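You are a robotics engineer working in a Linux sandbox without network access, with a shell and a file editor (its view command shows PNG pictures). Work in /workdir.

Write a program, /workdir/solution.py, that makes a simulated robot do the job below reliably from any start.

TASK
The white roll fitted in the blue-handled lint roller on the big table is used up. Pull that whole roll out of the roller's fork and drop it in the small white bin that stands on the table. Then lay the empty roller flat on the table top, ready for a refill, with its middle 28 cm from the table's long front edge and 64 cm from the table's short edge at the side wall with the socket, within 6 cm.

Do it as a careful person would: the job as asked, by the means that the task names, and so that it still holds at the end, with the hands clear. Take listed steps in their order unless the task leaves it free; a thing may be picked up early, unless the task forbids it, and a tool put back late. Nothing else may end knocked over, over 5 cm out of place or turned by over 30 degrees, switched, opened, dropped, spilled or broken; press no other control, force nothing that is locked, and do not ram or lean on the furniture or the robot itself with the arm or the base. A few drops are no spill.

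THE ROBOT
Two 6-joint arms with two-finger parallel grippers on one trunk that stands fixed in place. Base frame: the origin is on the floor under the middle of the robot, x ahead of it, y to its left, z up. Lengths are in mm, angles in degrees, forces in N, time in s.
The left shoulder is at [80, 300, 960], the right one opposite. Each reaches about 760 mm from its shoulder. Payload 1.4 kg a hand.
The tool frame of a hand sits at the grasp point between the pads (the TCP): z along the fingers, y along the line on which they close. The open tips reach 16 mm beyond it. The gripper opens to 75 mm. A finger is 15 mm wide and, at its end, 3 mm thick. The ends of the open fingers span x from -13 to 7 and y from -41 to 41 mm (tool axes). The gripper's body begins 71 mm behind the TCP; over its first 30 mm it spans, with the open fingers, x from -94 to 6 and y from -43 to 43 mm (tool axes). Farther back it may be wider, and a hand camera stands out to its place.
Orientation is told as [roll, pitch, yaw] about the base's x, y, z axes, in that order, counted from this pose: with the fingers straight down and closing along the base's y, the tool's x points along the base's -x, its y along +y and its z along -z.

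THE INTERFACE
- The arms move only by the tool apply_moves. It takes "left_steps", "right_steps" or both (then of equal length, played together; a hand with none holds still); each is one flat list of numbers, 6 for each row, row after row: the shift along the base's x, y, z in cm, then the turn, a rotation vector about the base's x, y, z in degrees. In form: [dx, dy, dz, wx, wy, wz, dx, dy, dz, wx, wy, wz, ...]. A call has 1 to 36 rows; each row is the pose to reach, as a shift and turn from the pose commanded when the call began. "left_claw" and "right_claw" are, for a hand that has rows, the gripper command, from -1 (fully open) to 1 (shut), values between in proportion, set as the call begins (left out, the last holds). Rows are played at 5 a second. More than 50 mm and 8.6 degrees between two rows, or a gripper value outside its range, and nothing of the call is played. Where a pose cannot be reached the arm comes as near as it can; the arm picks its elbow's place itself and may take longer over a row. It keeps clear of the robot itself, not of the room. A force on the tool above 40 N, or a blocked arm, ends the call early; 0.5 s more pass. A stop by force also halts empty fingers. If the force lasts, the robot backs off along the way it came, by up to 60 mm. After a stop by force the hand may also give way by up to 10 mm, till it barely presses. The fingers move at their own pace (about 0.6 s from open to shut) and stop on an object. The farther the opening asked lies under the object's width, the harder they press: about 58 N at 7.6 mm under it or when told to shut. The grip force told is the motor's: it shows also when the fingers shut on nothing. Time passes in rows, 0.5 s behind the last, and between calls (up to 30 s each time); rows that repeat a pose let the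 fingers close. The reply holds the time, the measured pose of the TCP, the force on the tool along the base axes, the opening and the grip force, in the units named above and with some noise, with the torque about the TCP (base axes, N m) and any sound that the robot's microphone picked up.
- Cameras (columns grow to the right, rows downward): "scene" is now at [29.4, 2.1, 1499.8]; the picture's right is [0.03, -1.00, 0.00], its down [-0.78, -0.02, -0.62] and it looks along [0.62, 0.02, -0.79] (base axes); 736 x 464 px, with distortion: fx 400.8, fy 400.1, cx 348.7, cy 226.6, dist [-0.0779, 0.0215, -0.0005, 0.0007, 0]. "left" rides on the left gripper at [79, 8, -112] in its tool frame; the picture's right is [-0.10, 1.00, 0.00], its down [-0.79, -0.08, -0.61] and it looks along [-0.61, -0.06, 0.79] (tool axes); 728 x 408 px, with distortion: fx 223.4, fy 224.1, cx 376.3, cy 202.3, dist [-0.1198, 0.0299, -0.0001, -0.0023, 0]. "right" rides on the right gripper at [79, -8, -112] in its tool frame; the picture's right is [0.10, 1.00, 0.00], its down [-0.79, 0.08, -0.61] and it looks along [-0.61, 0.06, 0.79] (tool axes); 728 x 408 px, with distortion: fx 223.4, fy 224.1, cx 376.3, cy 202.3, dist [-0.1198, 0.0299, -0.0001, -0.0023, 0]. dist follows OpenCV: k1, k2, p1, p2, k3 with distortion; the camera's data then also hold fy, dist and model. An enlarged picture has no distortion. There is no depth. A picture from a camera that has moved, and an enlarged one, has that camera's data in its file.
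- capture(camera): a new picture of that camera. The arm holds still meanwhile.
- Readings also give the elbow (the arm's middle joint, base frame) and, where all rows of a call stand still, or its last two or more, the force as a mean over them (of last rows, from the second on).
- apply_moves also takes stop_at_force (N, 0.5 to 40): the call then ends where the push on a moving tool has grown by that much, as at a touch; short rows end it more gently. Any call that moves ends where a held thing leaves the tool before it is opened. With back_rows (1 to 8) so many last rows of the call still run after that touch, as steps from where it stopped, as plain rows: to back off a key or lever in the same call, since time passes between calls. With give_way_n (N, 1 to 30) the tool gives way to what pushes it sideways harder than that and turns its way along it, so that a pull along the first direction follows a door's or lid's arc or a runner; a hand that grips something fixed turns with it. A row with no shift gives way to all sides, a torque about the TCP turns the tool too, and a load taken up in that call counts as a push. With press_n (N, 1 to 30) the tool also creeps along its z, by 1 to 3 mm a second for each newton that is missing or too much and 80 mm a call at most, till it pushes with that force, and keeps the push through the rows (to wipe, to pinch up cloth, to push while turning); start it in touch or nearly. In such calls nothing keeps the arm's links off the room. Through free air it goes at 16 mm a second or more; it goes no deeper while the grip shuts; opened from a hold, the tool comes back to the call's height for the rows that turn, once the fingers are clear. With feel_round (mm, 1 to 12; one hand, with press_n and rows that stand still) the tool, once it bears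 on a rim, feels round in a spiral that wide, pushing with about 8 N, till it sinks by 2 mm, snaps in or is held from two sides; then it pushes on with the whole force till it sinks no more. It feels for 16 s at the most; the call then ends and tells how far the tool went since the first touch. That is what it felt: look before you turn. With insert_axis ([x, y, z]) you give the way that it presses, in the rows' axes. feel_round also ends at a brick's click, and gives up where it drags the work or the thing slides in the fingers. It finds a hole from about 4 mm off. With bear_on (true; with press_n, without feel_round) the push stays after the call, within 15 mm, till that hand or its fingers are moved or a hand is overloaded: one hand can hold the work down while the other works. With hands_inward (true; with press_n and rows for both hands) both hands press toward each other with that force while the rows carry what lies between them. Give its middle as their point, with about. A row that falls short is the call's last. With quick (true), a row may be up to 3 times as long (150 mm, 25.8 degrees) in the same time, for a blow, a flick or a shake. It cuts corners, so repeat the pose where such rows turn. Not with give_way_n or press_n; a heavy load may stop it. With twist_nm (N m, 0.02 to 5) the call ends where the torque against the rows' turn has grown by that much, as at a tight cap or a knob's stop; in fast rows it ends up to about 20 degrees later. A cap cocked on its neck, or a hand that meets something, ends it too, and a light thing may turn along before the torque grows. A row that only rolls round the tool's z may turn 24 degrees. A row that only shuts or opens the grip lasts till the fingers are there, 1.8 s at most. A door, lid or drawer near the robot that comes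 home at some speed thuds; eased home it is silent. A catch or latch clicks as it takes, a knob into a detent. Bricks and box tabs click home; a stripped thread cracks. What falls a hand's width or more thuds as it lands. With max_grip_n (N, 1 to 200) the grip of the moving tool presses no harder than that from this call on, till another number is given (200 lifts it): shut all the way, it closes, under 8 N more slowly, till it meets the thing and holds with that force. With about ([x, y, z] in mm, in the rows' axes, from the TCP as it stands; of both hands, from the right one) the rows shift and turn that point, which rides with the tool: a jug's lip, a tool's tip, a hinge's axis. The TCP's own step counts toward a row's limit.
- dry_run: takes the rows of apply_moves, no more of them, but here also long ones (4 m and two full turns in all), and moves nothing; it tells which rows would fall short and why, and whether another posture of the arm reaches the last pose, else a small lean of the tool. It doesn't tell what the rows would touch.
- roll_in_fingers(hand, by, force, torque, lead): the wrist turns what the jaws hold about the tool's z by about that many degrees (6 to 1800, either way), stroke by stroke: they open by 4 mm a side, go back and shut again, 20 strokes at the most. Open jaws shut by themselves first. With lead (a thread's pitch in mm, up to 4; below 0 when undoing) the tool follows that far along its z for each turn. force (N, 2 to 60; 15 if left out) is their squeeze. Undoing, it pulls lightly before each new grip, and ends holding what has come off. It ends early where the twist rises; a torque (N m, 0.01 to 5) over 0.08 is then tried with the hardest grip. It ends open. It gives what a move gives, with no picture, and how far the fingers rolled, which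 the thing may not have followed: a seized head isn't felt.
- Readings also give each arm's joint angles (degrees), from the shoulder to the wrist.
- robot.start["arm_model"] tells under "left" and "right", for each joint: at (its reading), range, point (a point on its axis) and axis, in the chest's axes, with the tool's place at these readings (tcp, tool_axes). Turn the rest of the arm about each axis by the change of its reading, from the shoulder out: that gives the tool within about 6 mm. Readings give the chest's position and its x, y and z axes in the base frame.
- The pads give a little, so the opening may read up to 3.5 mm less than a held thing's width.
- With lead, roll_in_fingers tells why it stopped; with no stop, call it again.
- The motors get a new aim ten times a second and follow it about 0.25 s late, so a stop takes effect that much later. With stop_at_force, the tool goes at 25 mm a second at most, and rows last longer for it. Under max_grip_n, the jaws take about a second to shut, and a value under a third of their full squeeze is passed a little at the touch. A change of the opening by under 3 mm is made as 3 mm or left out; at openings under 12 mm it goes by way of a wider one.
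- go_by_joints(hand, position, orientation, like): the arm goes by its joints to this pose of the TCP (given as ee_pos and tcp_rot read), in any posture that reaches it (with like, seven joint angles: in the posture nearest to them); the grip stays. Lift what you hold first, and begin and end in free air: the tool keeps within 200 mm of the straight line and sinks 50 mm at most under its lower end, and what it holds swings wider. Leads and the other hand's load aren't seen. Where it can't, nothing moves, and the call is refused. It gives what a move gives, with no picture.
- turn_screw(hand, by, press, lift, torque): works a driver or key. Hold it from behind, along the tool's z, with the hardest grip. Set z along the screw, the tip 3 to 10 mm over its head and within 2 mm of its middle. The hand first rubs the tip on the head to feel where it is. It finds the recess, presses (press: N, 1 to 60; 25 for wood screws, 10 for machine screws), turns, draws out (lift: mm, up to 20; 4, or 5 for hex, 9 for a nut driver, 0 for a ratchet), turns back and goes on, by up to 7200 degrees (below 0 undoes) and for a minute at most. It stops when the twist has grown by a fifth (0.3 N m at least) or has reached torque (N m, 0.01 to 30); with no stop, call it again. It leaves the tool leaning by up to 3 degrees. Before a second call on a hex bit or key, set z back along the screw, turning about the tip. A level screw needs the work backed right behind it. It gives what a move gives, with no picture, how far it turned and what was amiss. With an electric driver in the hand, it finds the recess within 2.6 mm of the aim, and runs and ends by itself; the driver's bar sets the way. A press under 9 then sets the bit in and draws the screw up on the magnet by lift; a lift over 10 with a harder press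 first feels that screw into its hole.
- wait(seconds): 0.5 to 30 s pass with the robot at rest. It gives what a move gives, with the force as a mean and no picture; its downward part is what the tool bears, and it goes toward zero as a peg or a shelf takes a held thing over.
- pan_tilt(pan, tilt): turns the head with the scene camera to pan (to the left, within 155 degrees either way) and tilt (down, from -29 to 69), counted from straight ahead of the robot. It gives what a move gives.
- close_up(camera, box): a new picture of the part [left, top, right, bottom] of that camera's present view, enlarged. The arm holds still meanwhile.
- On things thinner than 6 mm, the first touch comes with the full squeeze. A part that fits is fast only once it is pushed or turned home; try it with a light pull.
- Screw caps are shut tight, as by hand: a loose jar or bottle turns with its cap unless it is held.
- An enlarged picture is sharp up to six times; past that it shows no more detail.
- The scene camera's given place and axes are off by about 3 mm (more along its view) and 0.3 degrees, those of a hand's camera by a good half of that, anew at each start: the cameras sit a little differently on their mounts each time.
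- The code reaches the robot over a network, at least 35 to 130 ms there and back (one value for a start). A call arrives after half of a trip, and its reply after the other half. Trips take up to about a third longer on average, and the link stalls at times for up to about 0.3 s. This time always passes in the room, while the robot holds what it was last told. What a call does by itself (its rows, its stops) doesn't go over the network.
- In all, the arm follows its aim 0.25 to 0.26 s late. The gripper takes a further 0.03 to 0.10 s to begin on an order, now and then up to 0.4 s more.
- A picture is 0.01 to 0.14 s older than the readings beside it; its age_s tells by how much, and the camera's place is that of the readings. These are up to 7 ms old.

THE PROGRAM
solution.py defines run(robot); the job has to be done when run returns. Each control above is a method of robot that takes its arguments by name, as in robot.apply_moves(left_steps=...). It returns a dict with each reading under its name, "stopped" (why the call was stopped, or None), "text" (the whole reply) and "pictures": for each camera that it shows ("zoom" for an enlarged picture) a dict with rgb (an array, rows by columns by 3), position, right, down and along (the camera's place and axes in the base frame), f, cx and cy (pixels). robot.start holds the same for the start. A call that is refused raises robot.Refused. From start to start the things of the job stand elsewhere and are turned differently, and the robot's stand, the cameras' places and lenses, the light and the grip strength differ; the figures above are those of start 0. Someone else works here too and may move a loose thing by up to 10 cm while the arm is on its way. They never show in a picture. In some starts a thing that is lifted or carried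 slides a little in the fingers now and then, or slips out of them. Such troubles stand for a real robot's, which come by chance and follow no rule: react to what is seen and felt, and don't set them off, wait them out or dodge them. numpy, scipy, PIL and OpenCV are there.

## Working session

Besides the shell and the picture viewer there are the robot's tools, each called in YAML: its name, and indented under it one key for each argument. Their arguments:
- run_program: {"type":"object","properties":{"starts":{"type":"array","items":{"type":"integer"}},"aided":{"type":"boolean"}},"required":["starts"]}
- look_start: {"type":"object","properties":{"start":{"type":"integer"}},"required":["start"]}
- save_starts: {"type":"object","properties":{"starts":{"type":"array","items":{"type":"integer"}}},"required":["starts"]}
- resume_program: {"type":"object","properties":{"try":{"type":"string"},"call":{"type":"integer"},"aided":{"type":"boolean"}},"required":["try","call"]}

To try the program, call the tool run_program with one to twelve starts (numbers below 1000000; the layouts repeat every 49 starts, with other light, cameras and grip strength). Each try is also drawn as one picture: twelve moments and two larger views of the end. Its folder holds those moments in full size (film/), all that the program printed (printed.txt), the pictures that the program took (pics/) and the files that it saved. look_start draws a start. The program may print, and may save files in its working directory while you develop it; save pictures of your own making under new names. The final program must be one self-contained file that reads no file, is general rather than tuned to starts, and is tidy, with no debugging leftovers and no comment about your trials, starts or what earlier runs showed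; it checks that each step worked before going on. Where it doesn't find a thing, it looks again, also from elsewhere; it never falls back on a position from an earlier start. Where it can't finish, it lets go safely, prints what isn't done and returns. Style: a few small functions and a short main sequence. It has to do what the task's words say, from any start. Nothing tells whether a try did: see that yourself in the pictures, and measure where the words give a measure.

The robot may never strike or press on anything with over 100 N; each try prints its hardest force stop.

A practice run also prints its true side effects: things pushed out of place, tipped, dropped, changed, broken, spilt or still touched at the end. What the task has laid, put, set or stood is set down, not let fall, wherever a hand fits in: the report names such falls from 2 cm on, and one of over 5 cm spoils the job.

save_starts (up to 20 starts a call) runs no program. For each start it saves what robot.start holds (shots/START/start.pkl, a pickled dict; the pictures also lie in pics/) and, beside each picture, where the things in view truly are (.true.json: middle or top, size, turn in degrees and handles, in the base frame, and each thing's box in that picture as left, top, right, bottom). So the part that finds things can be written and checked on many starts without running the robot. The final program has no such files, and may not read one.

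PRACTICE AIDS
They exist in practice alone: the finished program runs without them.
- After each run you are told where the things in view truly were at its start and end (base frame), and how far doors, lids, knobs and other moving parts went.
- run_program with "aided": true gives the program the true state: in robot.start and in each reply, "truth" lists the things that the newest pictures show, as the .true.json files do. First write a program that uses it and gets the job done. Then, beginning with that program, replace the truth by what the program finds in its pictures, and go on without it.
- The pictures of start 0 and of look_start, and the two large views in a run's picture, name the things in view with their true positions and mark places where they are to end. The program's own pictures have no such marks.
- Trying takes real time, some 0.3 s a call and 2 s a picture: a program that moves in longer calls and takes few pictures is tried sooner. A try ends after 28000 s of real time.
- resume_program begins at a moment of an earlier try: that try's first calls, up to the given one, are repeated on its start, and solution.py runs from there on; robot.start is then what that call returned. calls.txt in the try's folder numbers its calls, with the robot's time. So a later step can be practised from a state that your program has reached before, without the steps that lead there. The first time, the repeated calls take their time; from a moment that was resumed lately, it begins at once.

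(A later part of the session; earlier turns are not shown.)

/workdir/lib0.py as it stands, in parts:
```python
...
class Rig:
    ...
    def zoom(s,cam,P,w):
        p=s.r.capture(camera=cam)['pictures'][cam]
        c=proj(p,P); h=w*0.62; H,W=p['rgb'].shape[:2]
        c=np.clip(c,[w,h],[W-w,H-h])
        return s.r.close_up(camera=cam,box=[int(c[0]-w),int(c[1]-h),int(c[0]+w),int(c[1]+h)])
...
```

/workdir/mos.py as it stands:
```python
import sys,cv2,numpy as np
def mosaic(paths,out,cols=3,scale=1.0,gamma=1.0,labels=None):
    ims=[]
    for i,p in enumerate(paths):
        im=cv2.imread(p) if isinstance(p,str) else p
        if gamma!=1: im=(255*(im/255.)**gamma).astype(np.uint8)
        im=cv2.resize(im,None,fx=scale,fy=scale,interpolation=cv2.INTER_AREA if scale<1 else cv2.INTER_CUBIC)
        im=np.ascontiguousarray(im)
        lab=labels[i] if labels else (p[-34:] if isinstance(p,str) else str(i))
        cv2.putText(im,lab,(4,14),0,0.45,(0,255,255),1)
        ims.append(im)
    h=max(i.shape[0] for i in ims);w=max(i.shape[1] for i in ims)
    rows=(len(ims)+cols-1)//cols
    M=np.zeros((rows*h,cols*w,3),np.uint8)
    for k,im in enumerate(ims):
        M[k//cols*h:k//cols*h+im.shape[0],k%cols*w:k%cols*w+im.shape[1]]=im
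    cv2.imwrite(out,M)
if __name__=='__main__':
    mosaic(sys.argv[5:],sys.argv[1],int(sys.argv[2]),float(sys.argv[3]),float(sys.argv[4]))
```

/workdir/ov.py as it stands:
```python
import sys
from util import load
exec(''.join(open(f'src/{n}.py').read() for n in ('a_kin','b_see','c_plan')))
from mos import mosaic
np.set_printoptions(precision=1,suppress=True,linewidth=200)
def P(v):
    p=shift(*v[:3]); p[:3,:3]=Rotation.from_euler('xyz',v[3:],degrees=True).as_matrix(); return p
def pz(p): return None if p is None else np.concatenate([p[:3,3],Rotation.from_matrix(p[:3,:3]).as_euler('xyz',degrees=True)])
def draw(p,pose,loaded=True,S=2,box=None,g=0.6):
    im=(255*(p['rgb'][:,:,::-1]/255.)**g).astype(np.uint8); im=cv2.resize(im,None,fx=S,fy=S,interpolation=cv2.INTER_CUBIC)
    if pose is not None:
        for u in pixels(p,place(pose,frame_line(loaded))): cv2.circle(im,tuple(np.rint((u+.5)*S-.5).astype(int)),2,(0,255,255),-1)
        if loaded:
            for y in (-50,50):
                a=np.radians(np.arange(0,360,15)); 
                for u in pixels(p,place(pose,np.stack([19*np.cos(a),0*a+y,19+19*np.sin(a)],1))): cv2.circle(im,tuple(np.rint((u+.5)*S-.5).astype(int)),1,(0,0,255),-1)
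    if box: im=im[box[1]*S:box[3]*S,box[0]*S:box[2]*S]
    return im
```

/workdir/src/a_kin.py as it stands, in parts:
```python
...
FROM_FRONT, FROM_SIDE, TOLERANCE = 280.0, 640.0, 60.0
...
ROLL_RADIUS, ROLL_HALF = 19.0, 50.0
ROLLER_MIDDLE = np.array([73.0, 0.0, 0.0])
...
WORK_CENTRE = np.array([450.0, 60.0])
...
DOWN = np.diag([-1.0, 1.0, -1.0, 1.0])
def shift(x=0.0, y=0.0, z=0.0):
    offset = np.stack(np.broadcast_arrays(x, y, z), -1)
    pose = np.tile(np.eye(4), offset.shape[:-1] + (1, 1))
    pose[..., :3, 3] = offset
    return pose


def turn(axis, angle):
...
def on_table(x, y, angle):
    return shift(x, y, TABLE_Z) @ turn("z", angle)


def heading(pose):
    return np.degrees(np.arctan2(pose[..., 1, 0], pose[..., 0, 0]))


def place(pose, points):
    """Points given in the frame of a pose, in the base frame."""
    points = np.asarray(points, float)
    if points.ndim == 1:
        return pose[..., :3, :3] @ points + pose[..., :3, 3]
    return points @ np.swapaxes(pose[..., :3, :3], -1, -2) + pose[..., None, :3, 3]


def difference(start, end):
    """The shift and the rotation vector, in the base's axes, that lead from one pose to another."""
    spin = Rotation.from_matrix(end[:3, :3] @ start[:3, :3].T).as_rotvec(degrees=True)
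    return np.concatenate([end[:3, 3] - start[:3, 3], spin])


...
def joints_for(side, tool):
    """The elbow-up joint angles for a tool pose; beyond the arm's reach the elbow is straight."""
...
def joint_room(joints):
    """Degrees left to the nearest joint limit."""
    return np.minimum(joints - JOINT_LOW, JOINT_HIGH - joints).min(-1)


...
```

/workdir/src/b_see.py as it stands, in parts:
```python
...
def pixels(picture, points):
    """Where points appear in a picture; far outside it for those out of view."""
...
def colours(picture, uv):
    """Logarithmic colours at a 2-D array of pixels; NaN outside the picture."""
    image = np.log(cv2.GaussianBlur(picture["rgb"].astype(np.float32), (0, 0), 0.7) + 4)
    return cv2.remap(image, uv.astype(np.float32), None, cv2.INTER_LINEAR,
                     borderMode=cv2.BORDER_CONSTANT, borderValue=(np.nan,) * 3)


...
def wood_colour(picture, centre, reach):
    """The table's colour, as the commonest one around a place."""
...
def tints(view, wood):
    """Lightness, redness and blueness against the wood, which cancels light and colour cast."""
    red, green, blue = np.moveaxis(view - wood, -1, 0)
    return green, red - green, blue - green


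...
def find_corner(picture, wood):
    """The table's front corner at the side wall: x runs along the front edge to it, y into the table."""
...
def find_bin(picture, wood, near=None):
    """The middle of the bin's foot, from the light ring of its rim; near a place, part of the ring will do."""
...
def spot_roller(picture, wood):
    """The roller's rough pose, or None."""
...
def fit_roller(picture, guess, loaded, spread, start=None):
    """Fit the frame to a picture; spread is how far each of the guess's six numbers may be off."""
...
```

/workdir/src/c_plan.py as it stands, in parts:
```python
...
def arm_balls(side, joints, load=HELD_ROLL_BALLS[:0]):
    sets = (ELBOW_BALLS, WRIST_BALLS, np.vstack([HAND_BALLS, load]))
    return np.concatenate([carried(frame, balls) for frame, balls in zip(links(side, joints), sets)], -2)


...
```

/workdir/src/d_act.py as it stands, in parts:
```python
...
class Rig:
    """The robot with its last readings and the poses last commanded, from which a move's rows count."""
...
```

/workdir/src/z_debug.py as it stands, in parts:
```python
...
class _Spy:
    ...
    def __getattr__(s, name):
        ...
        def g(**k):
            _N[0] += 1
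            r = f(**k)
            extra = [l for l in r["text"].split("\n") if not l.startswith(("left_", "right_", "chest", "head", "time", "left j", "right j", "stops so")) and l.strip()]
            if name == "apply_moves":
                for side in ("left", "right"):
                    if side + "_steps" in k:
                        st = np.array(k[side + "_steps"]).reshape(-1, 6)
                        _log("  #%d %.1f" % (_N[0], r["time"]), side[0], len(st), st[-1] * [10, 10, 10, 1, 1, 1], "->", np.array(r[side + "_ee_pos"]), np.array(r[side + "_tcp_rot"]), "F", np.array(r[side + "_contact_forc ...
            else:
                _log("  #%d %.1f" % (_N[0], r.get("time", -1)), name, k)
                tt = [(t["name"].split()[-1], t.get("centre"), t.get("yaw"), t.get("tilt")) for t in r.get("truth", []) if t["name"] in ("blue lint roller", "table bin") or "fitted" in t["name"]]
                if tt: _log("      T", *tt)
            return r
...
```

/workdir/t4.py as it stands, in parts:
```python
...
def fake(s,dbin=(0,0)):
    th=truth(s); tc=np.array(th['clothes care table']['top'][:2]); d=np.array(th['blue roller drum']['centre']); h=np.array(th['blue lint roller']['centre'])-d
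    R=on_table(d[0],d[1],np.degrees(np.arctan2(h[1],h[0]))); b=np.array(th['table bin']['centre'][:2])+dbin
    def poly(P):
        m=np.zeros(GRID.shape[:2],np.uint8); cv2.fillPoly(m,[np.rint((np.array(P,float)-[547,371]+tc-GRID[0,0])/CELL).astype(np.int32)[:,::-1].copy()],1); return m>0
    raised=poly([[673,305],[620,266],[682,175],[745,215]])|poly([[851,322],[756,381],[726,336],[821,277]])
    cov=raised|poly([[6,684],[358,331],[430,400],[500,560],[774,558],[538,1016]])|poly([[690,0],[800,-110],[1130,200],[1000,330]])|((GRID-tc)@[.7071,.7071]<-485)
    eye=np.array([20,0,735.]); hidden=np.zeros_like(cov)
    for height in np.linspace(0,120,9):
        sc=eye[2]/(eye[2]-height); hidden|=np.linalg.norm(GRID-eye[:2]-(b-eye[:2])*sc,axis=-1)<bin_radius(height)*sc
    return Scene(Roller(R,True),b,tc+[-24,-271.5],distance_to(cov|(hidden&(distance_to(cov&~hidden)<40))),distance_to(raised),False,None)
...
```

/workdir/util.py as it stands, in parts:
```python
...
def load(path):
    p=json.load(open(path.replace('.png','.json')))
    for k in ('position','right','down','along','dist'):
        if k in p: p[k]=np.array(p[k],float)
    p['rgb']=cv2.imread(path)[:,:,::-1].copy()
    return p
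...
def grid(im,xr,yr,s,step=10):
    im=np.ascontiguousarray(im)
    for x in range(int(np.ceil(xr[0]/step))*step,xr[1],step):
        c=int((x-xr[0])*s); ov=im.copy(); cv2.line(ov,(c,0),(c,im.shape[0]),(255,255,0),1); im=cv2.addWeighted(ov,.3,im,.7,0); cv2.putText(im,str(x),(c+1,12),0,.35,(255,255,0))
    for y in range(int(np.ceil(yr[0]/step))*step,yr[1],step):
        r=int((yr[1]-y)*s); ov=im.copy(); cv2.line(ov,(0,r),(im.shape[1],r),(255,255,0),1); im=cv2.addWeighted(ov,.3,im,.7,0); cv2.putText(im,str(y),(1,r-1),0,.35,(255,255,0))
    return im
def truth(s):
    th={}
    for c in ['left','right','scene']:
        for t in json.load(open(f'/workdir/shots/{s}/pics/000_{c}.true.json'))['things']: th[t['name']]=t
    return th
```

```bash
cd /workdir && ls runs/018_start4/pics | tr '\n' ' '; cat > t10.py <<'EOF'
exec(open('ov.py').read())
import glob
z=sorted(glob.glob('runs/018_start4/pics/*zoom.png')); sc=sorted(glob.glob('runs/018_start4/pics/*scene.png'))
p=load(sc[1]); w=wood_colour(p,WORK_CENTRE,170); rough=spot_roller(p,w); print(pz(rough))
n=load(z[0]); w2=wood_colour(n,place(rough,ROLLER_MIDDLE),110); print(w,w2)
top = np.array([[[x, y, 2 * ROLL_RADIUS - 3] for y in range(-40, 41, 8)] for x in (-6, 0, 6)])
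np.set_printoptions(precision=2)
for t in tints(colours(n,pixels(n,place(rough,top))),w2): print(t)
mosaic([draw(n,rough,S=1),sc[1]],'v/a.png',2,1,1)
EOF
python3 t10.py
```

```text
000_left.json 000_left.png 000_right.json 000_right.png 000_scene.json 000_scene.png 005_scene.json 005_scene.png 006_zoom.json 006_zoom.png 007_zoom.json 007_zoom.png 012_right.json 012_right.png 017_right.json 017_right.png 035_scene.json 035_scene.png 043_scene.json 043_scene.png 044_zoom.json 044_zoom.png 045_zoom.json 045_zoom.png 050_left.json 050_left.png 056_left.json 056_left.png 071_scene.json 071_scene.png 090_scene.json 090_scene.png 091_zoom.json 091_zoom.png [ 628.5   90.9  760.     0.     0.  -165. ]
[4.5 4.5 4.3] [4.2 4.2 4. ]
[[ 0.7   0.66  0.59  0.48  0.38  0.18  0.01 -0.19 -0.09 -0.14 -0.13]
 [ 0.82  0.82  0.81  0.82  0.81  0.81  0.83  0.84  0.83  0.81  0.8 ]
 [ 0.86  0.87  0.86  0.87  0.86  0.86  0.87  0.88  0.86  0.87  0.87]]
[[-0.06 -0.05 -0.05 -0.05 -0.05 -0.05 -0.04 -0.05 -0.02 -0.02 -0.  ]
 [-0.05 -0.05 -0.05 -0.05 -0.06 -0.06 -0.06 -0.05 -0.05 -0.05 -0.05]
 [-0.05 -0.05 -0.04 -0.05 -0.05 -0.05 -0.05 -0.06 -0.06 -0.05 -0.05]]
[[0.26 0.25 0.25 0.22 0.21 0.19 0.13 0.09 0.06 0.05 0.03]
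 [0.26 0.26 0.26 0.26 0.27 0.27 0.26 0.26 0.26 0.26 0.27]
 [0.26 0.25 0.26 0.26 0.26 0.26 0.26 0.26 0.27 0.26 0.25]]
```

View /workdir/v/a.png

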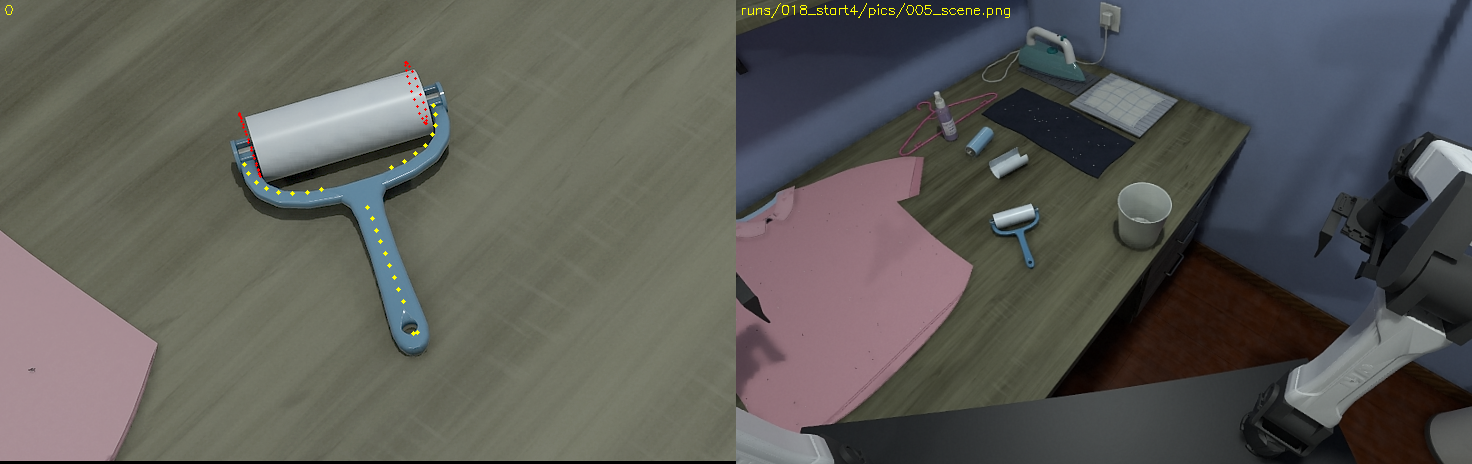

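```bash
cd /workdir && cat > t11.py <<'EOF'
exec(open('ov.py').read())
import glob,re
from util import truth
np.set_printoptions(precision=2,linewidth=250)
import matplotlib; matplotlib.use('Agg'); import matplotlib.pyplot as plt
fig,ax=plt.subplots(2,2,figsize=(14,8))
for f in sorted(glob.glob('runs/01[678]_start*/pics/005_scene.png')):
    s=int(re.search(r'start(\d+)',f).group(1)); th=truth(s); tc=np.array(th['clothes care table']['top'][:2])
    true=on_table(*tc,-45)@shift(815,-489,0) if 0 else None
    p=load(f); w=wood_colour(p,WORK_CENTRE,170); c=find_corner(p,w)
    g=place(c,(-FROM_SIDE,FROM_FRONT,0))[:2]; b=find_bin(p,w); 
    r=fit_roller(load(f.replace('005_scene','006_zoom')),spot_roller(p,w),True,np.array([20, 20, 0.01, 0.01, 0.01, 10]))
    R=turn('z',45)[:2,:2]
    print(s,'goal err',R@(g-tc-[-24,-271.5]),'roller err',R@(r[:2,3]-th['blue roller drum']['centre'][:2]),'bin',R@(b-th['table bin']['centre'][:2]),'hd %.1f'%heading(c))
    d=np.arange(-40,41,1.)
    side=place(c,np.array([[x,y,0] for y in np.arange(20,200,4) for x in d])).reshape(-1,len(d),3)
    front=place(c,np.array([[x,-y,0] for x in np.arange(-700,-30,8) for y in d])).reshape(-1,len(d),3)
    for k,e in enumerate((side,front)):
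        l,rr,bb=tints(colours(p,pixels(p,e)),w); ax[k,0].plot(d,np.nanmedian(l,0)); ax[k,1].plot(d,np.nanmedian(bb if k==0 else rr,0))
for a in ax.ravel(): a.grid()
plt.savefig('v/a.png',dpi=80)
EOF
python3 t11.py; python3 -c "
from util import truth; print(truth(0)['clothes care table'])"
```

```text
{'name': 'clothes care table', 'top': [547.0, 371.0, 760.0], 'size': [1610.0, 958.0], 'yaw': -45.0}Traceback (most recent call last):
  File "/workdir/t11.py", line 5, in <module>
    import matplotlib; matplotlib.use('Agg'); import matplotlib.pyplot as plt
    ^^^^^^^^^^^^^^^^^
ModuleNotFoundError: No module named 'matplotlib'
```

View /workdir/v/a.png

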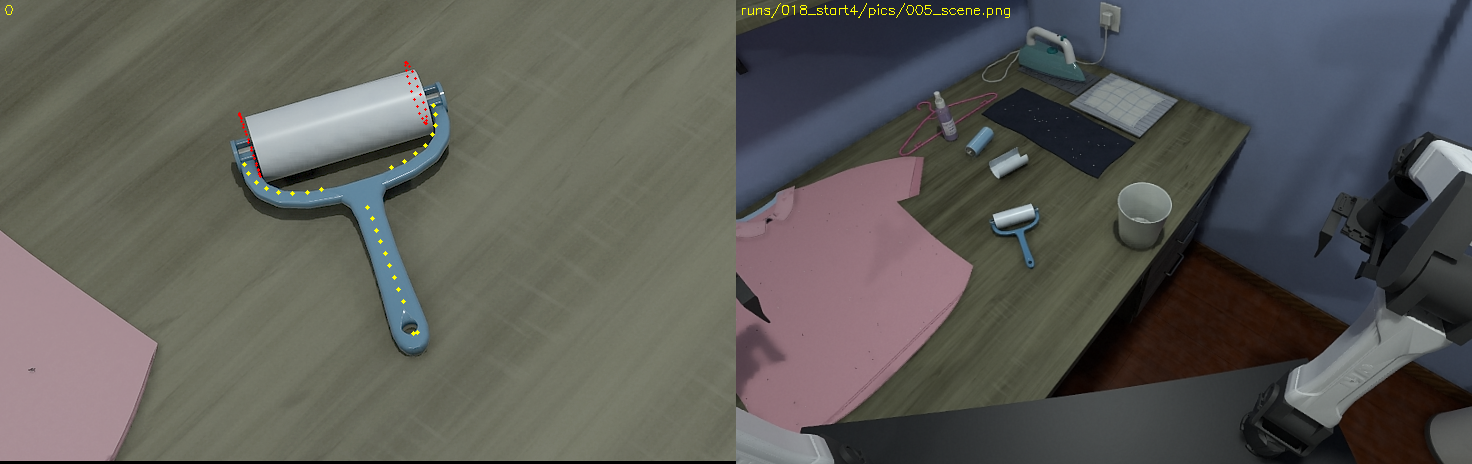

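```bash
cd /workdir && python3 - <<'EOF'
s=open('t11.py').read()
s=s.replace("import matplotlib; matplotlib.use('Agg'); import matplotlib.pyplot as plt\nfig,ax=plt.subplots(2,2,figsize=(14,8))\n","")
s=s.replace("d=np.arange(-40,41,1.)","d=np.arange(-12,25,3.)").replace("ax[k,0].plot(d,np.nanmedian(l,0)); ax[k,1].plot(d,np.nanmedian(bb if k==0 else rr,0))","print('    ',np.nanmedian(bb if k==0 else l,0))")
s=s[:s.index("for a in ax.ravel")]
open('t11.py','w').write(s)
EOF
python3 t11.py
```

```text
0 goal err [11.59  8.39] roller err [10.64 12.45] bin [ 9.9  11.31] hd -44.7
     [-0.    0.01  0.03  0.07  0.14  0.22  0.3   0.37  0.41  0.43  0.44  0.44  0.44]
     [-0.   -0.   -0.   -0.04 -0.48 -1.01 -1.24 -1.51 -1.52 -1.49 -1.48 -1.48 -1.55]
0 goal err [11.64  8.43] roller err [10.7  12.39] bin [11.31  9.9 ] hd -44.7
     [-0.    0.01  0.03  0.07  0.14  0.22  0.31  0.37  0.41  0.44  0.44  0.44  0.44]
     [ 0.01 -0.    0.   -0.04 -0.45 -0.99 -1.22 -1.49 -1.51 -1.48 -1.48 -1.48 -1.58]
16 goal err [ 4.23 -0.96] roller err [ 3.12 -0.05] bin [5.66 2.83] hd -44.4
     [0.02 0.03 0.04 0.07 0.11 0.17 0.23 0.29 0.34 0.37 0.4  0.41 0.41]
     [-0.01 -0.02 -0.02 -0.05 -0.31 -0.68 -1.07 -1.21 -1.25 -1.28 -1.21 -1.02 -1.24]
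3 goal err [ 0.12 -5.24] roller err [ 1.4  -2.29] bin [ 2.83 -4.24] hd -44.9
     [0.   0.01 0.03 0.06 0.12 0.21 0.29 0.36 0.39 0.41 0.41 0.41 0.41]
     [ 0.03  0.02  0.03  0.   -0.38 -0.8  -1.19 -1.34 -1.31 -1.3  -1.24 -1.21 -1.52]
10 goal err [-9.45  2.41] roller err [0.21 2.76] bin [-1.41  4.24] hd -44.6
     [0.   0.01 0.03 0.06 0.12 0.19 0.27 0.33 0.38 0.41 0.42 0.43 0.43]
     [ 0.02  0.01  0.02 -0.01 -0.33 -0.78 -1.13 -1.31 -1.39 -1.41 -1.35 -1.21 -1.29]
21 goal err [-12.84  -2.57] roller err [-5.12 -0.36] bin [-4.24  0.  ] hd -44.8
     [0.01 0.01 0.03 0.06 0.11 0.19 0.27 0.34 0.38 0.4  0.41 0.41 0.41]
     [ 0.06  0.05  0.06  0.01 -0.34 -0.72 -1.1  -1.25 -1.26 -1.26 -1.19 -0.98 -1.46]Traceback (most recent call last):
  File "/workdir/t11.py", line 9, in <module>
    g=place(c,(-FROM_SIDE,FROM_FRONT,0))[:2]; b=find_bin(p,w);
      ~~~~~^^^^^^^^^^^^^^^^^^^^^^^^^^^^^
  File "<string>", line 74, in place
TypeError: 'NoneType' object is not subscriptable
```

```bash
cd /workdir && cat src/a_kin.py src/b_see.py src/c_plan.py src/d_act.py > solution.py && cat >> solution.py <<'EOF'

def run(robot):
    import pickle
    rig = Rig(robot)
    rng = np.random.default_rng(0)
    out = []
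    side = "left"
    for n in range(260):
        tilt = rng.choice([0, 20, 37, 50, 65]); az = rng.uniform(-100, 20); cam = rng.choice([0, 0, 0, 90, -90])
        y = rng.uniform(-80, 330); z = rng.choice([740, 776, 860, 930])
        o = turn("z", az) @ turn("y", -tilt) @ turn("z", cam) @ DOWN
        poses = np.array([shift(x, y, z) @ o for x in 400 - 8.0 * np.arange(35)])
        q = joints_for(side, poses)
        if joint_room(q)[0] < 5: continue
        steps = np.array([difference(rig.aim[side], p) for p in poses]) * [0.1, 0.1, 0.1, 1, 1, 1]
        try:
            r = robot.dry_run(left_steps=steps.ravel().tolist())
        except robot.Refused as e:
            print(e); continue
        if n < 3: print(r.keys(), r["text"][:700])
        out.append((poses, r["text"]))
    pickle.dump(out, open("probe.pkl", "wb"))
EOF
```

```text
(no output)
```

run_program:
  starts: [0]
  aided: true

```text
start 0: the program ran to its end; ended at 16 s after 206 calls; force stops 0; side effects: none; picture: runs/019_start0/film.png
truly, at the start (base frame, mm): blue lint roller middle [562.0, 169.0, 774.0], turned 60.0 degrees; table bin middle [547.0, -147.0, 820.0], turned 25.0 degrees; clothes care table top [547.0, 371.0, 760.0], turned -45.0 degrees; blue roller drum middle [497.0, 206.0, 779.0], turned to 0.0 degrees (shut 0.0, open 360.0); blue roller's outer sheet middle [679.0, 240.0, 780.0], its own corners [[664.0, 289.0, 807.0], [717.0, 207.0, 807.0], [687.0, 187.0, 802.0], [634.0, 269.0, 802.0]], 48% lying open; wrapped refill roll middle [788.0, 329.0, 779.0], turned -30.0 degrees; wrapped refill drum middle [788.0, 329.0, 779.0], turned to 0.0 degrees (shut 0.0, open 360.0); refill wrapper middle [788.0, 329.0, 780.0], its own corners [[745.0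, 351.0, 799.0], [830.0, 302.0, 799.0], [829.0, 301.0, 799.0], [744.0, 350.0, 799.0]], 37% lying open; polo shirt middle [394.0, 719.0, 762.0], its own corners (two of the hem, then the upper outer ends) [[6.0, 684.0, 762.0], [358.0, 331.0, 762.0], [774.0, 558.0, 761.0], [233.0, 1100.0, 761.0]], the middle of its top edge [615.0, 940.0, 762.0], 100% lying open
truly, at the end (base frame, mm): blue lint roller middle [562.0, 169.0, 774.0], turned 60.0 degrees; table bin middle [547.0, -147.0, 820.0], turned 25.0 degrees; clothes care table top [547.0, 371.0, 760.0], turned -45.0 degrees; blue roller drum middle [497.0, 206.0, 779.0], turned to 0.0 degrees (shut 0.0, open 360.0); blue roller's outer sheet middle [679.0, 240.0, 780.0], its own corners [[664.0, 289.0, 807.0], [717.0, 207.0, 807.0], [687.0, 187.0, 802.0], [634.0, 269.0, 802.0]], 48% lying open; wrapped refill roll middle [788.0, 329.0, 779.0], turned -30.0 degrees; wrapped refill drum middle [788.0, 329.0, 779.0], turned to 0.0 degrees (shut 0.0, open 360.0); refill wrapper middle [788.0, 329.0, 780.0], its own corners [[745.0, 351.0, 799.0], [830.0, 302.0, 799.0], [829.0, 301.0, 799.0], [744.0, 350.0, 799.0]], 37% lying open; polo shirt middle [394.0, 719.0, 762.0], its own corners (two of the hem, then the upper outer ends) [[6.0, 684.0, 762.0], [358.0, 331.0, 762.0], [774.0, 558.0, 761.0], [233.0, 1100.0, 761.0]], the middle of its top edge [615.0, 940.0, 762.0], 100% lying open
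truly, parts that move: blue roller drum turns from 0 (shut) to 360 (open) degrees: 0 at the start, 0 to 0 on the way, 0 at the end; wrapped refill drum turns from 0 (shut) to 360 (open) degrees: 0 at the start, 0 to 0 on the way, 0 at the end
dict_keys(['stopped', 'text', 'left hand would fall short', 'truth', 'pictures']) left hand would fall short: row 15, 16, 17, 18, 19, 20, 21, 22, 23, 24, 25, 26, 27, 28, 29, 30, 31, 32, 33, 34, 35 (row 15: the arm would meet the robot's body; short by 10.0 mm and 0.0 degrees; no clear posture reaches the last pose from here)
dict_keys(['stopped', 'text', 'left hand would fall short', 'truth', 'pictures']) left hand would fall short: row 26, 27, 28, 29, 30, 31, 32, 33, 34, 35 (row 26: joint 6 at its end (1 is at the shoulder); short by 6.0 mm and 0.0 degrees; no clear posture reaches the last pose from here; it does with the tool turned by [1.0, 30.0, 0.0] degrees about the base axes)
dict_keys(['stopped', 'text', 'left hand would fall short', 'truth', 'pictures']) left hand would fall short: row 12, 13, 14, 15, 16, 17, 18, 19, 20, 21, 22, 23, 24, 25, 26, 27, 28, 29, 30, 31, 32, 33, 34, 35 (row 12: the arm would meet the robot's body; short by 8.0 mm and 0.0 degrees; no clear posture reaches the last pose from here)
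```

```bash
cd /workdir && cat > t12.py <<'EOF'
exec(open('ov.py').read())
import pickle,re,collections
D=pickle.load(open('runs/019_start0/probe.pkl','rb'))
print(collections.Counter(re.sub(r'\d+','',(re.search(r'\(row \d+: ([^;]*);',t) or [0,t])[1]) for _,t in D))
hit=[];free=[]
for poses,t in D:
    m=re.search(r'\(row (\d+): ([^;]*);',t)
    k=int(m.group(1))-1 if m else 35
    if m and 'body' in m.group(2):
        if k>0: hit.append(poses[k]); free.append(poses[k-1])
    else:
        if k>0: free.append(poses[k-1])
        if m: print(m.group(2),k,joints_for('left',poses[k]))
hit=np.array(hit);free=np.array(free)
pickle.dump((hit,free),open('v/hf.pkl','wb'))
Bh=arm_balls('left',joints_for('left',hit))
for p,b in sorted(zip(hit,Bh),key=lambda t:(t[0][2,3],t[0][1,3]))[::2]:
    i=np.argmin(b[:,0]-b[:,3]); print(p[:3,3],'tilt %.0f'%np.degrees(np.arccos(-p[2,2])),i,b[i],'%.0f'%(b[i,0]-b[i,3]))
EOF
python3 t12.py
```

```text
Counter({"the arm would meet the robot's body": 171, 'every row is in reach': 20, 'joint  at its end ( is at the shoulder)': 15})
joint 6 at its end (1 is at the shoulder) 25 [-31.6 -23.1 134.2  68.8  -0.  119.2]
joint 3 at its end (1 is at the shoulder) 20 [-35.9  14.8 176.  -74.2 -19.1  80.7]
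joint 6 at its end (1 is at the shoulder) 25 [-80.2 -42.4 171.4   0.4  48.2 121.5]
joint 6 at its end (1 is at the shoulder) 12 [-63.6  -5.5 153.7 -20.3  46.7 119.7]
joint 6 at its end (1 is at the shoulder) 17 [  20.8   22.4  141.6   38.4  -45.9 -119.9]
joint 6 at its end (1 is at the shoulder) 22 [  57.   -14.5  144.6   80.6  -60.6 -124.3]
joint 6 at its end (1 is at the shoulder) 29 [-62.3   3.9 112.   64.1  -0.  119.2]
joint 6 at its end (1 is at the shoulder) 8 [  28.6   14.3  115.4   78.3  -61.4 -121.1]
joint 3 at its end (1 is at the shoulder) 13 [ -6.6  40.6 176.8 -86.2 -13.  -11.1]
joint 6 at its end (1 is at the shoulder) 29 [-98.7 -11.9 142.7  80.4  60.4 124.9]
joint 6 at its end (1 is at the shoulder) 24 [-57.4  -8.5 144.4  26.8  10.2 119.6]
joint 4 at its end (1 is at the shoulder) 16 [-52.8  39.5 166.9 -91.3   5.9   2.8]
joint 3 at its end (1 is at the shoulder) 21 [-11.6 -33.4 177.4 -14.2 -48.6 -32. ]
joint 3 at its end (1 is at the shoulder) 22 [-24.2   9.8 176.3 -63.4 -38.4  68.3]
joint 3 at its end (1 is at the shoulder) 16 [-33.2  40.7 176.2 -86.8   3.3   2.8]
[360.  -76.1 740. ] tilt 65 0 [ 159.    21.4 1012.6   42. ] 117
[248.  -51.2 740. ] tilt 65 0 [ 188.2  139.9 1078.4   42. ] 146
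[248.  -44.1 740. ] tilt 50 0 [ 130.3  131.4 1112.7   42. ] 88
[288. -21. 740.] tilt 65 20 [181.9  51.6 787.3  26. ] 156
[336.   40.6 740. ] tilt 50 3 [179.7 163.7 907.3  42. ] 138
[216.  54. 740.] tilt 0 0 [ 170.9  127.9 1121.8   42. ] 129
[256.   65.9 740. ] tilt 20 0 [ 160.4  178.5 1140.8   42. ] 118
[224.   86.8 740. ] tilt 37 0 [ 148.4  218.1 1146.4   42. ] 106
[264.   94.1 740. ] tilt 20 0 [ 136.6  176.1 1140.    42. ] 95
[224.   97.9 740. ] tilt 37 0 [ 146.1  224.  1147.6   42. ] 104
[296.  112.6 740. ] tilt 37 0 [ 157.7  209.1 1141.4   42. ] 116
[256.  123.6 740. ] tilt 20 0 [ 132.8  188.3 1143.8   42. ] 91
[248.  156.3 740. ] tilt 0 0 [ 162.6  190.2 1143.    42. ] 121
[264.  176.2 740. ] tilt 20 20 [183.  210.1 845.2  26. ] 157
[216.  187.6 740. ] tilt 0 0 [ 166.   212.5 1146.8   42. ] 124
[288.  195.7 740. ] tilt 37 20 [186.5 217.5 829.4  26. ] 160
[288.  215.7 740. ] tilt 65 20 [176.9 280.4 787.3  26. ] 151
[344.  226.5 740. ] tilt 50 3 [172.4 213.9 915.4  42. ] 130
[240.  234.3 740. ] tilt 0 0 [ 187.6  247.6 1146.6   42. ] 146
[216.  238.8 740. ] tilt 0 0 [ 156.5  241.1 1153.    42. ] 114
[272.  243.9 740. ] tilt 65 3 [151.6 334.  928.2  42. ] 110
[304.  264.9 740. ] tilt 37 0 [ 161.7  272.9 1148.9   42. ] 120
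[272.  273.9 740. ] tilt 50 20 [178.  342.9 812.   26. ] 152
[248.  282.2 740. ] tilt 37 20 [178.  358.9 829.4  26. ] 152
[224. 285. 740.] tilt 0 0 [ 147.9  315.8 1157.6   42. ] 106
[264.  301.1 740. ] tilt 20 0 [ 152.8  305.4 1157.7   42. ] 111
[312.  -70.7 776. ] tilt 37 0 [ 164.4   95.2 1117.1   42. ] 122
[264.  -63.3 776. ] tilt 50 0 [ 132.9  148.3 1131.8   42. ] 91
[176.  -36.7 776. ] tilt 0 20 [ 99.  -54.6 888.   26. ] 73
[168.  -26.8 776. ] tilt 0 20 [ 89.5 -18.2 888.   26. ] 63
[256.  -18.4 776. ] tilt 65 20 [182.4  87.1 823.3  26. ] 156
[288.   -9.9 776. ] tilt 37 0 [ 133.1  168.  1138.8   42. ] 91
[288.  -5. 776.] tilt 65 0 [ 126.6   75.1 1098.6   42. ] 85
[280.   6. 776.] tilt 20 0 [ 167.5  149.8 1142.5   42. ] 126
[392.  25. 776.] tilt 65 0 [ 188.3  129.6 1071.3   42. ] 146
[280.   32.4 776. ] tilt 37 0 [ 119.7  153.8 1138.6   42. ] 78
[288.   40.3 776. ] tilt 50 0 [ 133.4  197.3 1145.4   42. ] 91
[168.   53.5 776. ] tilt 0 20 [ 89.   53.2 888.   26. ] 63
[216.   89.3 776. ] tilt 0 0 [ 154.6  163.9 1148.8   42. ] 113
[224.   95.7 776. ] tilt 20 0 [ 129.1  220.7 1164.4   42. ] 87
[240.  116.8 776. ] tilt 20 0 [ 119.6  189.7 1156.9   42. ] 78
[232. 152. 776.] tilt 0 0 [ 142.9  204.9 1159.7   42. ] 101
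[240.  161.2 776. ] tilt 20 0 [  87.3  282.1 1166.4   42. ] 45
[184.  195.2 776. ] tilt 0 0 [ 122.5  265.3 1167.9   42. ] 81
[224.  213.5 776. ] tilt 50 0 [ 125.2  305.1 1163.1   42. ] 83
[312.  229.6 776. ] tilt 37 0 [ 122.2  273.9 1164.3   42. ] 80
[232.  236.8 776. ] tilt 50 0 [ 108.1  310.4 1164.1   42. ] 66
[256.  237.2 776. ] tilt 20 0 [  68.2  298.  1164.9   42. ] 26
[312.  263.2 776. ] tilt 37 0 [ 120.6  281.9 1164.8   42. ] 79
[256. 294. 776.] tilt 20 0 [  66.6  298.2 1164.6   42. ] 25
[248.  320.3 776. ] tilt 20 0 [ 104.8  308.  1169.6   42. ] 63
[184.  -65.9 860. ] tilt 65 20 [ 82.8  13.6 907.3  26. ] 57
[240.  -49.8 860. ] tilt 65 0 [  90.   187.9 1150.1   42. ] 48
[184.  -19.5 860. ] tilt 37 0 [  81.7  206.5 1181.2   42. ] 40
[200.   -3.2 860. ] tilt 20 0 [  95.   234.8 1182.7   42. ] 53
[208.   7. 860.] tilt 20 0 [ 102.8  140.7 1169.4   42. ] 61
[168.   40.5 860. ] tilt 37 20 [ 37.8  32.2 901.9  26. ] 12
[280.   65.9 860. ] tilt 50 0 [  75.8  277.8 1174.2   42. ] 34
[192.   74.8 860. ] tilt 0 0 [ 128.4  190.2 1180.3   42. ] 86
[176.   90.3 860. ] tilt 37 20 [ 52.3  48.9 901.9  26. ] 26
[168.  118.6 860. ] tilt 0 0 [ 100.2  252.7 1185.8   42. ] 58
[200.  135.7 860. ] tilt 0 0 [ 110.8  232.2 1185.4   42. ] 69
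[224. 160. 860.] tilt 37 0 [ -41.2  360.6 1111.9   42. ] -83
[208.  164.9 860. ] tilt 20 0 [  47.   312.2 1174.3   42. ] 5
[192.  192.3 860. ] tilt 37 0 [ -46.4  362.9 1109.9   42. ] -88
[288.  197.1 860. ] tilt 50 0 [  -5.5  330.3 1144.5   42. ] -48
[200.  205.2 860. ] tilt 20 0 [  22.   322.4 1165.4   42. ] -20
[200.  211.7 860. ] tilt 50 0 [  58.9  299.9 1173.7   42. ] 17
[208.  230.2 860. ] tilt 65 0 [  68.8  304.6 1170.1   42. ] 27
[216. 252. 860.] tilt 20 0 [ -32.  363. 1122.   42.] -74
[248. 266. 860.] tilt 50 0 [  41.6  287.3 1163.3   42. ] -0
[192.  301.7 860. ] tilt 37 0 [ -28.2  250.5 1131.3   42. ] -70
[192.  320.3 860. ] tilt 37 0 [ -14.6  243.3 1136.8   42. ] -57
[240.  321.1 860. ] tilt 37 0 [ -47.8  272.7 1121.4   42. ] -90
[152.  -9. 930.] tilt 65 5 [  10.8  -77.9 1031.9   42. ] -31
[152.   14.6 930. ] tilt 65 5 [  10.2  -45.2 1040.3   42. ] -32
[152.  135.7 930. ] tilt 50 0 [ -44.   402.  1092.3   42. ] -86
[192.  158.6 930. ] tilt 50 0 [  48.7  300.9 1177.8   42. ] 7
[184.  195.5 930. ] tilt 50 0 [ -86.1  327.6 1090.2   42. ] -128
[256. 213. 930.] tilt 37 0 [ -18.3  337.9 1151.2   42. ] -60
[224.  238.2 930. ] tilt 50 0 [ -86.6  293.  1091.8   42. ] -129
[160.  272.5 930. ] tilt 0 0 [  13.5  307.1 1176.9   42. ] -29
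[208.  294.6 930. ] tilt 37 0 [ -18.8  219.9 1129.4   42. ] -61
[192.  300.3 930. ] tilt 37 0 [  -5.9  262.6 1161.1   42. ] -48
[232. 307. 930.] tilt 37 0 [ -56.7  273.9 1126.6   42. ] -99
[192.  322.1 930. ] tilt 50 0 [  38.1  269.6 1174.7   42. ] -4
```

```bash
cd /workdir && cat > t13.py <<'EOF'
exec(open('ov.py').read())
import pickle
from scipy.optimize import minimize
hit,free=pickle.load(open('v/hf.pkl','rb'))
qh,qf=joints_for('left',hit),joints_for('left',free)
Bh=arm_balls('left',qh);Bf=arm_balls('left',qf)
def gap(B,p):
    x,z0,z1=p
    return (np.hypot((B[...,0]-x).clip(0),np.maximum(z0-B[...,2],B[...,2]-z1).clip(0))-B[...,3])
def f(p):
    gh=gap(Bh,p).min(-1); gf=gap(Bf,p).min(-1)
    return np.sum(np.minimum(np.abs(gh-p_m),25))+np.sum((p_m-gf).clip(0,25))
for p_m in (0,10,20):
    r=minimize(f,[140,820,880],method='Nelder-Mead'); print(p_m,r.x,r.fun)
p_m=10;p=minimize(f,[140,820,880],method='Nelder-Mead').x
g=gap(Bh,p); print(np.percentile(g.min(-1),[0,5,25,50,75,90,95,100]), np.percentile(gap(Bf,p).min(-1),[0,5,25,50]))
for k in np.argsort(-g.min(-1))[:45]: print(hit[k][:3,3],'%.0f'%g[k].min(),g[k].argmin(),Bh[k,g[k].argmin()],qh[k])
EOF
python3 t13.py
```

```text
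0 [159.2 804.8 862. ] 1958.1736945017446
10 [149.7 808.4 852. ] 1989.6691128090324
20 [137.  808.3 855.9] 2019.6920269186626
[-6.5 -3.6  7.  17.1 23.9 63.5 65.2 93.9] [-3.8  4.2 14.7 25.3]
[232. 307. 930.] 94 20 [106.4 342.2 971.9  26. ] [ 12.6 -49.3 148.8  47.  -16.6 -23.3]
[256. 213. 930.] 94 20 [133.1 256.8 971.9  26. ] [-25.8 -39.  146.5  35.7   3.7   5. ]
[232.  166.9 930. ] 94 20 [119.8 233.5 971.9  26. ] [-40.7 -37.9 146.1  35.3   6.    8. ]
[192.  300.3 930. ] 71 12 [176.8 286.5 928.6  10. ] [ 29.6 -36.  142.1  74.6 -37.  -91. ]
[192. 300. 930.] 71 12 [175.6 287.5 928.6  10. ] [ 29.3 -33.3 141.   76.4 -36.8 -96.9]
[184.  143.8 930. ] 69 12 [168.2 130.6 928.6  10. ] [-45.9 -42.6 147.5  39.5 -10.6 -14.3]
[208.  294.6 930. ] 68 7 [196.5 302.4 914.8  10. ] [ 45.5 -46.7 152.1  58.1 -33.6  28.1]
[128.   12.8 930. ] 67 7 [133.3  32.7 928.6  10. ] [-89.4   4.  113.5  60.8  37.   87.3]
[144. 234. 930.] 65 7 [144.8 254.4 927.3  10. ] [-44.9 -45.7 142.7  71.   16.2  52.8]
[192.  158.6 930. ] 65 7 [195.  168.4 912.1  10. ] [ -4.5 -18.2 145.4  47.3 -49.8   7.3]
[160.  272.5 930. ] 65 7 [160.4 292.8 926.   10. ] [ -8.7 -28.5 137.2  71.3  -0.   16. ]
[168.  317.9 930. ] 64 12 [154.1 303.2 926.   10. ] [ -7.1 -30.9 138.3  72.6  -0.  -44.8]
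[168.  305.7 930. ] 64 12 [153.4 291.8 926.   10. ] [-12.8 -30.7 138.3  72.5  -0.  -42.1]
[160.  267.8 930. ] 64 12 [153.  248.8 926.   10. ] [-21.1 -27.7 136.8  70.9  -0.   -7.7]
[224.  238.2 930. ] 63 20 [122.3 329.3 941.5  26. ] [  2.7 -59.6 155.7  43.5 -32.5 -32.4]
[160.  211.8 930. ] 63 20 [139.3 346.8 941.5  26. ] [  6.5 -46.1 149.5  73.9 -49.9 -86.6]
[152.  135.7 930. ] 63 20 [120.6 268.6 941.5  26. ] [-44.4 -59.  156.7  37.2 -24.1 -22.1]
[192.  322.1 930. ] 63 20 [111.6 432.6 941.5  26. ] [  54.2  -25.5  142.6   83.3  -46.7 -117.1]
[184.  195.5 930. ] 63 20 [124.5 318.4 941.5  26. ] [-10.7 -60.4 154.9  50.1 -38.  -40.9]
[160.   96.4 930. ] 63 20 [ 89.  213.1 941.5  26. ] [-67.8 -49.2 156.1  23.4   7.    5.9]
[208.  164.9 860. ] 41 12 [200.7 145.8 857.3  10. ] [-43.2 -19.4 148.5  31.2   3.6  10. ]
[248. 266. 860.] 41 9 [207.2 316.6 877.1  22. ] [ 34.5 -17.4 164.8  15.4 -47.7  22.7]
[232.  157.8 776. ] 30 15 [201.3 140.1 847.8  22. ] [-36.1   6.9 150.   13.3 -17.5 -60.3]
[288.   61.2 860. ] 29 16 [184.4  46.8 886.4  20. ] [-62.4  -0.  159.  -26.4  17.9 -74.2]
[240.  253.4 860. ] 28 9 [181.7 266.3 891.1  22. ] [ -0.7 -62.6 173.1  32.5  -0.1  89.9]
[240.  287.7 930. ] 28 20 [111.6 329.2 905.7  26. ] [ 27.6 -80.5 166.3  37.8 -40.2 -23.3]
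[152.  -9. 930.] 28 20 [ 17.1  -8.3 905.7  26. ] [-97.4  17.3 109.9  67.6  64.1 106.4]
[152.   14.6 930. ] 28 20 [ 17.5  25.  905.7  26. ] [-98.2   8.8 120.2  59.1  64.7  98.9]
[248.  156.3 740. ] 28 16 [197.5  93.9 812.   20. ] [-46.9  24.5 139.9  15.6  -0.  -63.1]
[232. 152. 776.] 28 15 [199.3 110.2 836.   22. ] [-48.9  16.8 138.1  25.1  -0.  -47.2]
[248. 322. 860.] 27 10 [179.9 350.3 891.1  22. ] [ 25.8 -57.4 172.6  28.4  -6.5  81.4]
[272.  -42.8 740. ] 27 16 [196.4 -69.8 812.   20. ] [-64.4  47.4  95.2  37.4  -0.  -77.1]
[224. 160. 860.] 26 9 [176.9 196.7 891.1  22. ] [-30.9 -46.1 171.   18.2   2.8  93.7]
[344.  226.5 740. ] 25 3 [172.4 213.9 915.4  42. ] [-37.4  45.  162.1 -69.9  28.8 -62.5]
[200.  210.8 860. ] 25 9 [176.  265.5 891.1  22. ] [  8.6 -34.2 165.2  30.4 -32.5  32.1]
[208.  -17.6 860. ] 25 13 [186.6   4.4 873.1  18. ] [-72.9   7.8 128.6  23.7   1.4 -86.2]
[352.  156.7 740. ] 24 3 [174.1 229.1 913.8  42. ] [-31.8  46.7 163.5 -75.3  24.6 112.6]
[224.   86.8 740. ] 24 15 [196.   85.3 815.   22. ] [-42.8  20.8 157.1 -26.4 -24.5 -37.3]
[208.  202.3 860. ] 24 8 [186.3 223.9 873.1  18. ] [-17.7 -39.5 161.2  38.3  -1.4  86. ]
[200.   -3.2 860. ] 24 8 [186.3  24.2 873.1  18. ] [-61.7   2.  134.8  24.5   7.2 110.2]
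[248.  297.9 860. ] 24 14 [188.3 271.9 877.1  22. ] [-44.9 -40.1 175.6  12.2  40.4 -44.4]
[200.  158.8 860. ] 24 20 [104.5 247.8 901.9  26. ] [-46.3 -39.5 163.   19.5   2.    2.7]
[232.  321.1 860. ] 24 20 [104.5 348.9 901.9  26. ] [ 17.8 -46.4 164.1  29.2 -17.6 -24.9]
[240.  321.1 860. ] 24 20 [110.6 337.6 901.9  26. ] [ 14.2 -44.9 164.1  25.8 -12.8 -17.5]
[200.   19.9 860. ] 24 20 [123.8 125.8 901.9  26. ] [-65.8  -4.7 143.3   4.9   6.9   9.3]
```

```bash
cd /workdir && grep -E "^  #([6-9]|1[0-6]) |sight" runs/018_start37/log.txt | head -14| cut -c1-200; grep -E "^  #106 " runs/018_start37/log.txt | cut -c200-900; grep -n "def \|^[A-Z]" src/c_plan.py | head -50
```

```text
  #6 11.9 l 5 [0. 0. 0. 0. 0. 0.] -> [299.  539.3 939.7] [ 0.2 -9.7 44.8] F [3.4 2.6 1.1] gap 40.0  
  #7 16.1 l 18 [ 318.7 -378.5  -71.2   10.1  -22.5  -45.9] -> [614.1 161.5 876.8] [  1.  -33.8  -2.2] F [-12.4   4.2  -1.7] gap 40.0  
  #8 17.3 l 3 [  -4.  -106.9  -15.1   -1.4   -4.    -7.7] -> [611.9  55.  862.2] [  0.  -38.1  -9.2] F [-13.4   5.9  -0.5] gap 40.0  
  #9 -1.0 capture {'camera': 'left'}
<< sight_roller [539.4  58.7 766.7  -0.5  -0.7 -11. ] 0.1s
  #10 18.6 l 2 [ -6.3  -8.6 -32.7  -0.6  -0.5  -1.8] -> [609.9  47.1 830.5] [ -0.8 -39.1 -10. ] F [ 6.7 -3.3  0.5] gap 40.0  
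  #11 19.4 l 1 [-3.4 -0.6 -0.8  0.2  0.3 -0.4] -> [604.7  47.1 822.2] [ -0.5 -38.3 -10.5] F [-7.7  4.1  0.2] gap 40.0  
  #12 20.1 l 1 [ 0.7 -0.6  5.8 -0.1 -0.3 -0.1] -> [603.6  45.  824.8] [ -0.4 -38.1 -10.8] F [ 3.3 -0.8 -0.4] gap 40.0  
  #13 20.9 l 1 [ 1.6  1.1  3.7 -0.2 -0.4  0. ] -> [604.3  45.5 825.7] [ -0.3 -38.3 -11.1] F [ 8.5 -3.8 -1.1] gap 40.0  
  #14 -1.0 capture {'camera': 'left'}
<< sight_roller [539.1  57.3 767.4  -0.3  -0.6 -10.8] 0.0s
  #15 21.8 l 1 [  1.4  -0.8 -24.7  -0.1  -0.3   0.5] -> [610.2  42.4 819.1] [ -1.  -40.3 -10.5] F [-2.8  1.3  2.1] gap 40.0  
  #16 22.8 l 2 [ 2.8 -1.3 10.8 -0.4 -0.9 -0.2] -> [610.8  42.7 819.2] [ -1.1 -40.3 -10.5] F [-6.8  2.7 -0.5] gap 40.0  
<< sight_roller [543.3  57.8 763.4   0.2  -0.  -10.7] 0.1s
he readings are from after the stop); the commanded pose is now the measured one ['heard: pop', 'stopped in row 2 (left hand): the force on the tool passed its limit at 40 N (the readings are from after the stop); the commanded pose is now the measured one']
4:ELBOW_BALLS = np.array([[10, 0, z, 42] for z in (60, 120, 180, 240)])
5:WRIST_BALLS = np.array([[0, 0, 0, 40], [70, 0, 10, 42], [30, 0, 50, 42]])
6:HAND_BALLS = np.array(
10:HELD_ROLL_BALLS = np.array([[x, 0, 7, ROLL_RADIUS + 2] for x in (-45, 0, 45)])
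11:RAISED_HEIGHT = 52.0
12:HOVER, LIFT = 80.0, 24.0
13:JOINT_STEP = np.array([3.5, 3.5, 4.0, 5.5, 5.5, 5.5])
14:PARK = {"left": np.array([45.0, 15, 95, 60, 0, 0]), "right": np.array([-45.0, 15, 95, 60, 0, 0])}
16:Carry = namedtuple("Carry", "side grasp path")
19:def table_grasp(x, y, camera_turn, tilt):
26:HOLD_GRASP = table_grasp(70, 0, 180, 37)
27:PULL_GRASP = shift(z=ROLL_RADIUS) @ turn("y", -20) @ turn("z", -90) @ DOWN @ shift(z=-7)
28:PULL_WAY = np.array([-0.4, 0.0, 1.0])
31:CARRY_GRASPS = [table_grasp(x, 0, camera_turn, tilt) for x, camera_turn, tilt in
33:FRAME_GRASPS = (CARRY_GRASPS + [table_grasp(125, 0, 180, tilt) for tilt in (0, 35)]
35:ROLL_GRASPS = [table_grasp(0, 0, camera_turn, tilt) for tilt in (0, 20) for camera_turn in (-90, 90)]
38:def carried(pose, balls):
43:def arm_balls(side, joints, load=HELD_ROLL_BALLS[:0]):
48:def map_value(table_map, balls):
53:def room_gap(scene, balls):
62:def ball_gaps(one, other):
67:def arm_ease(scene, side, tool, heights=(0, HOVER / 2, HOVER)):
76:def lying_ease(scene, poses):
82:def off_goal(scene, poses):
86:def pull_ease(scene, poses):
96:def roller_poses(xs, ys, angles):
101:def carry_path(scene, side, grasp, target):
119:def plan_carry(scene, targets, worth, grasps, enough):
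140:def plan_to_work_place(scene):
146:def plan_to_goal(scene):
154:def plan_travel(scene, side, start, end, other_arm, load):
175:def plan_drop(scene, side):
189:def plan_fetch(scene):
```

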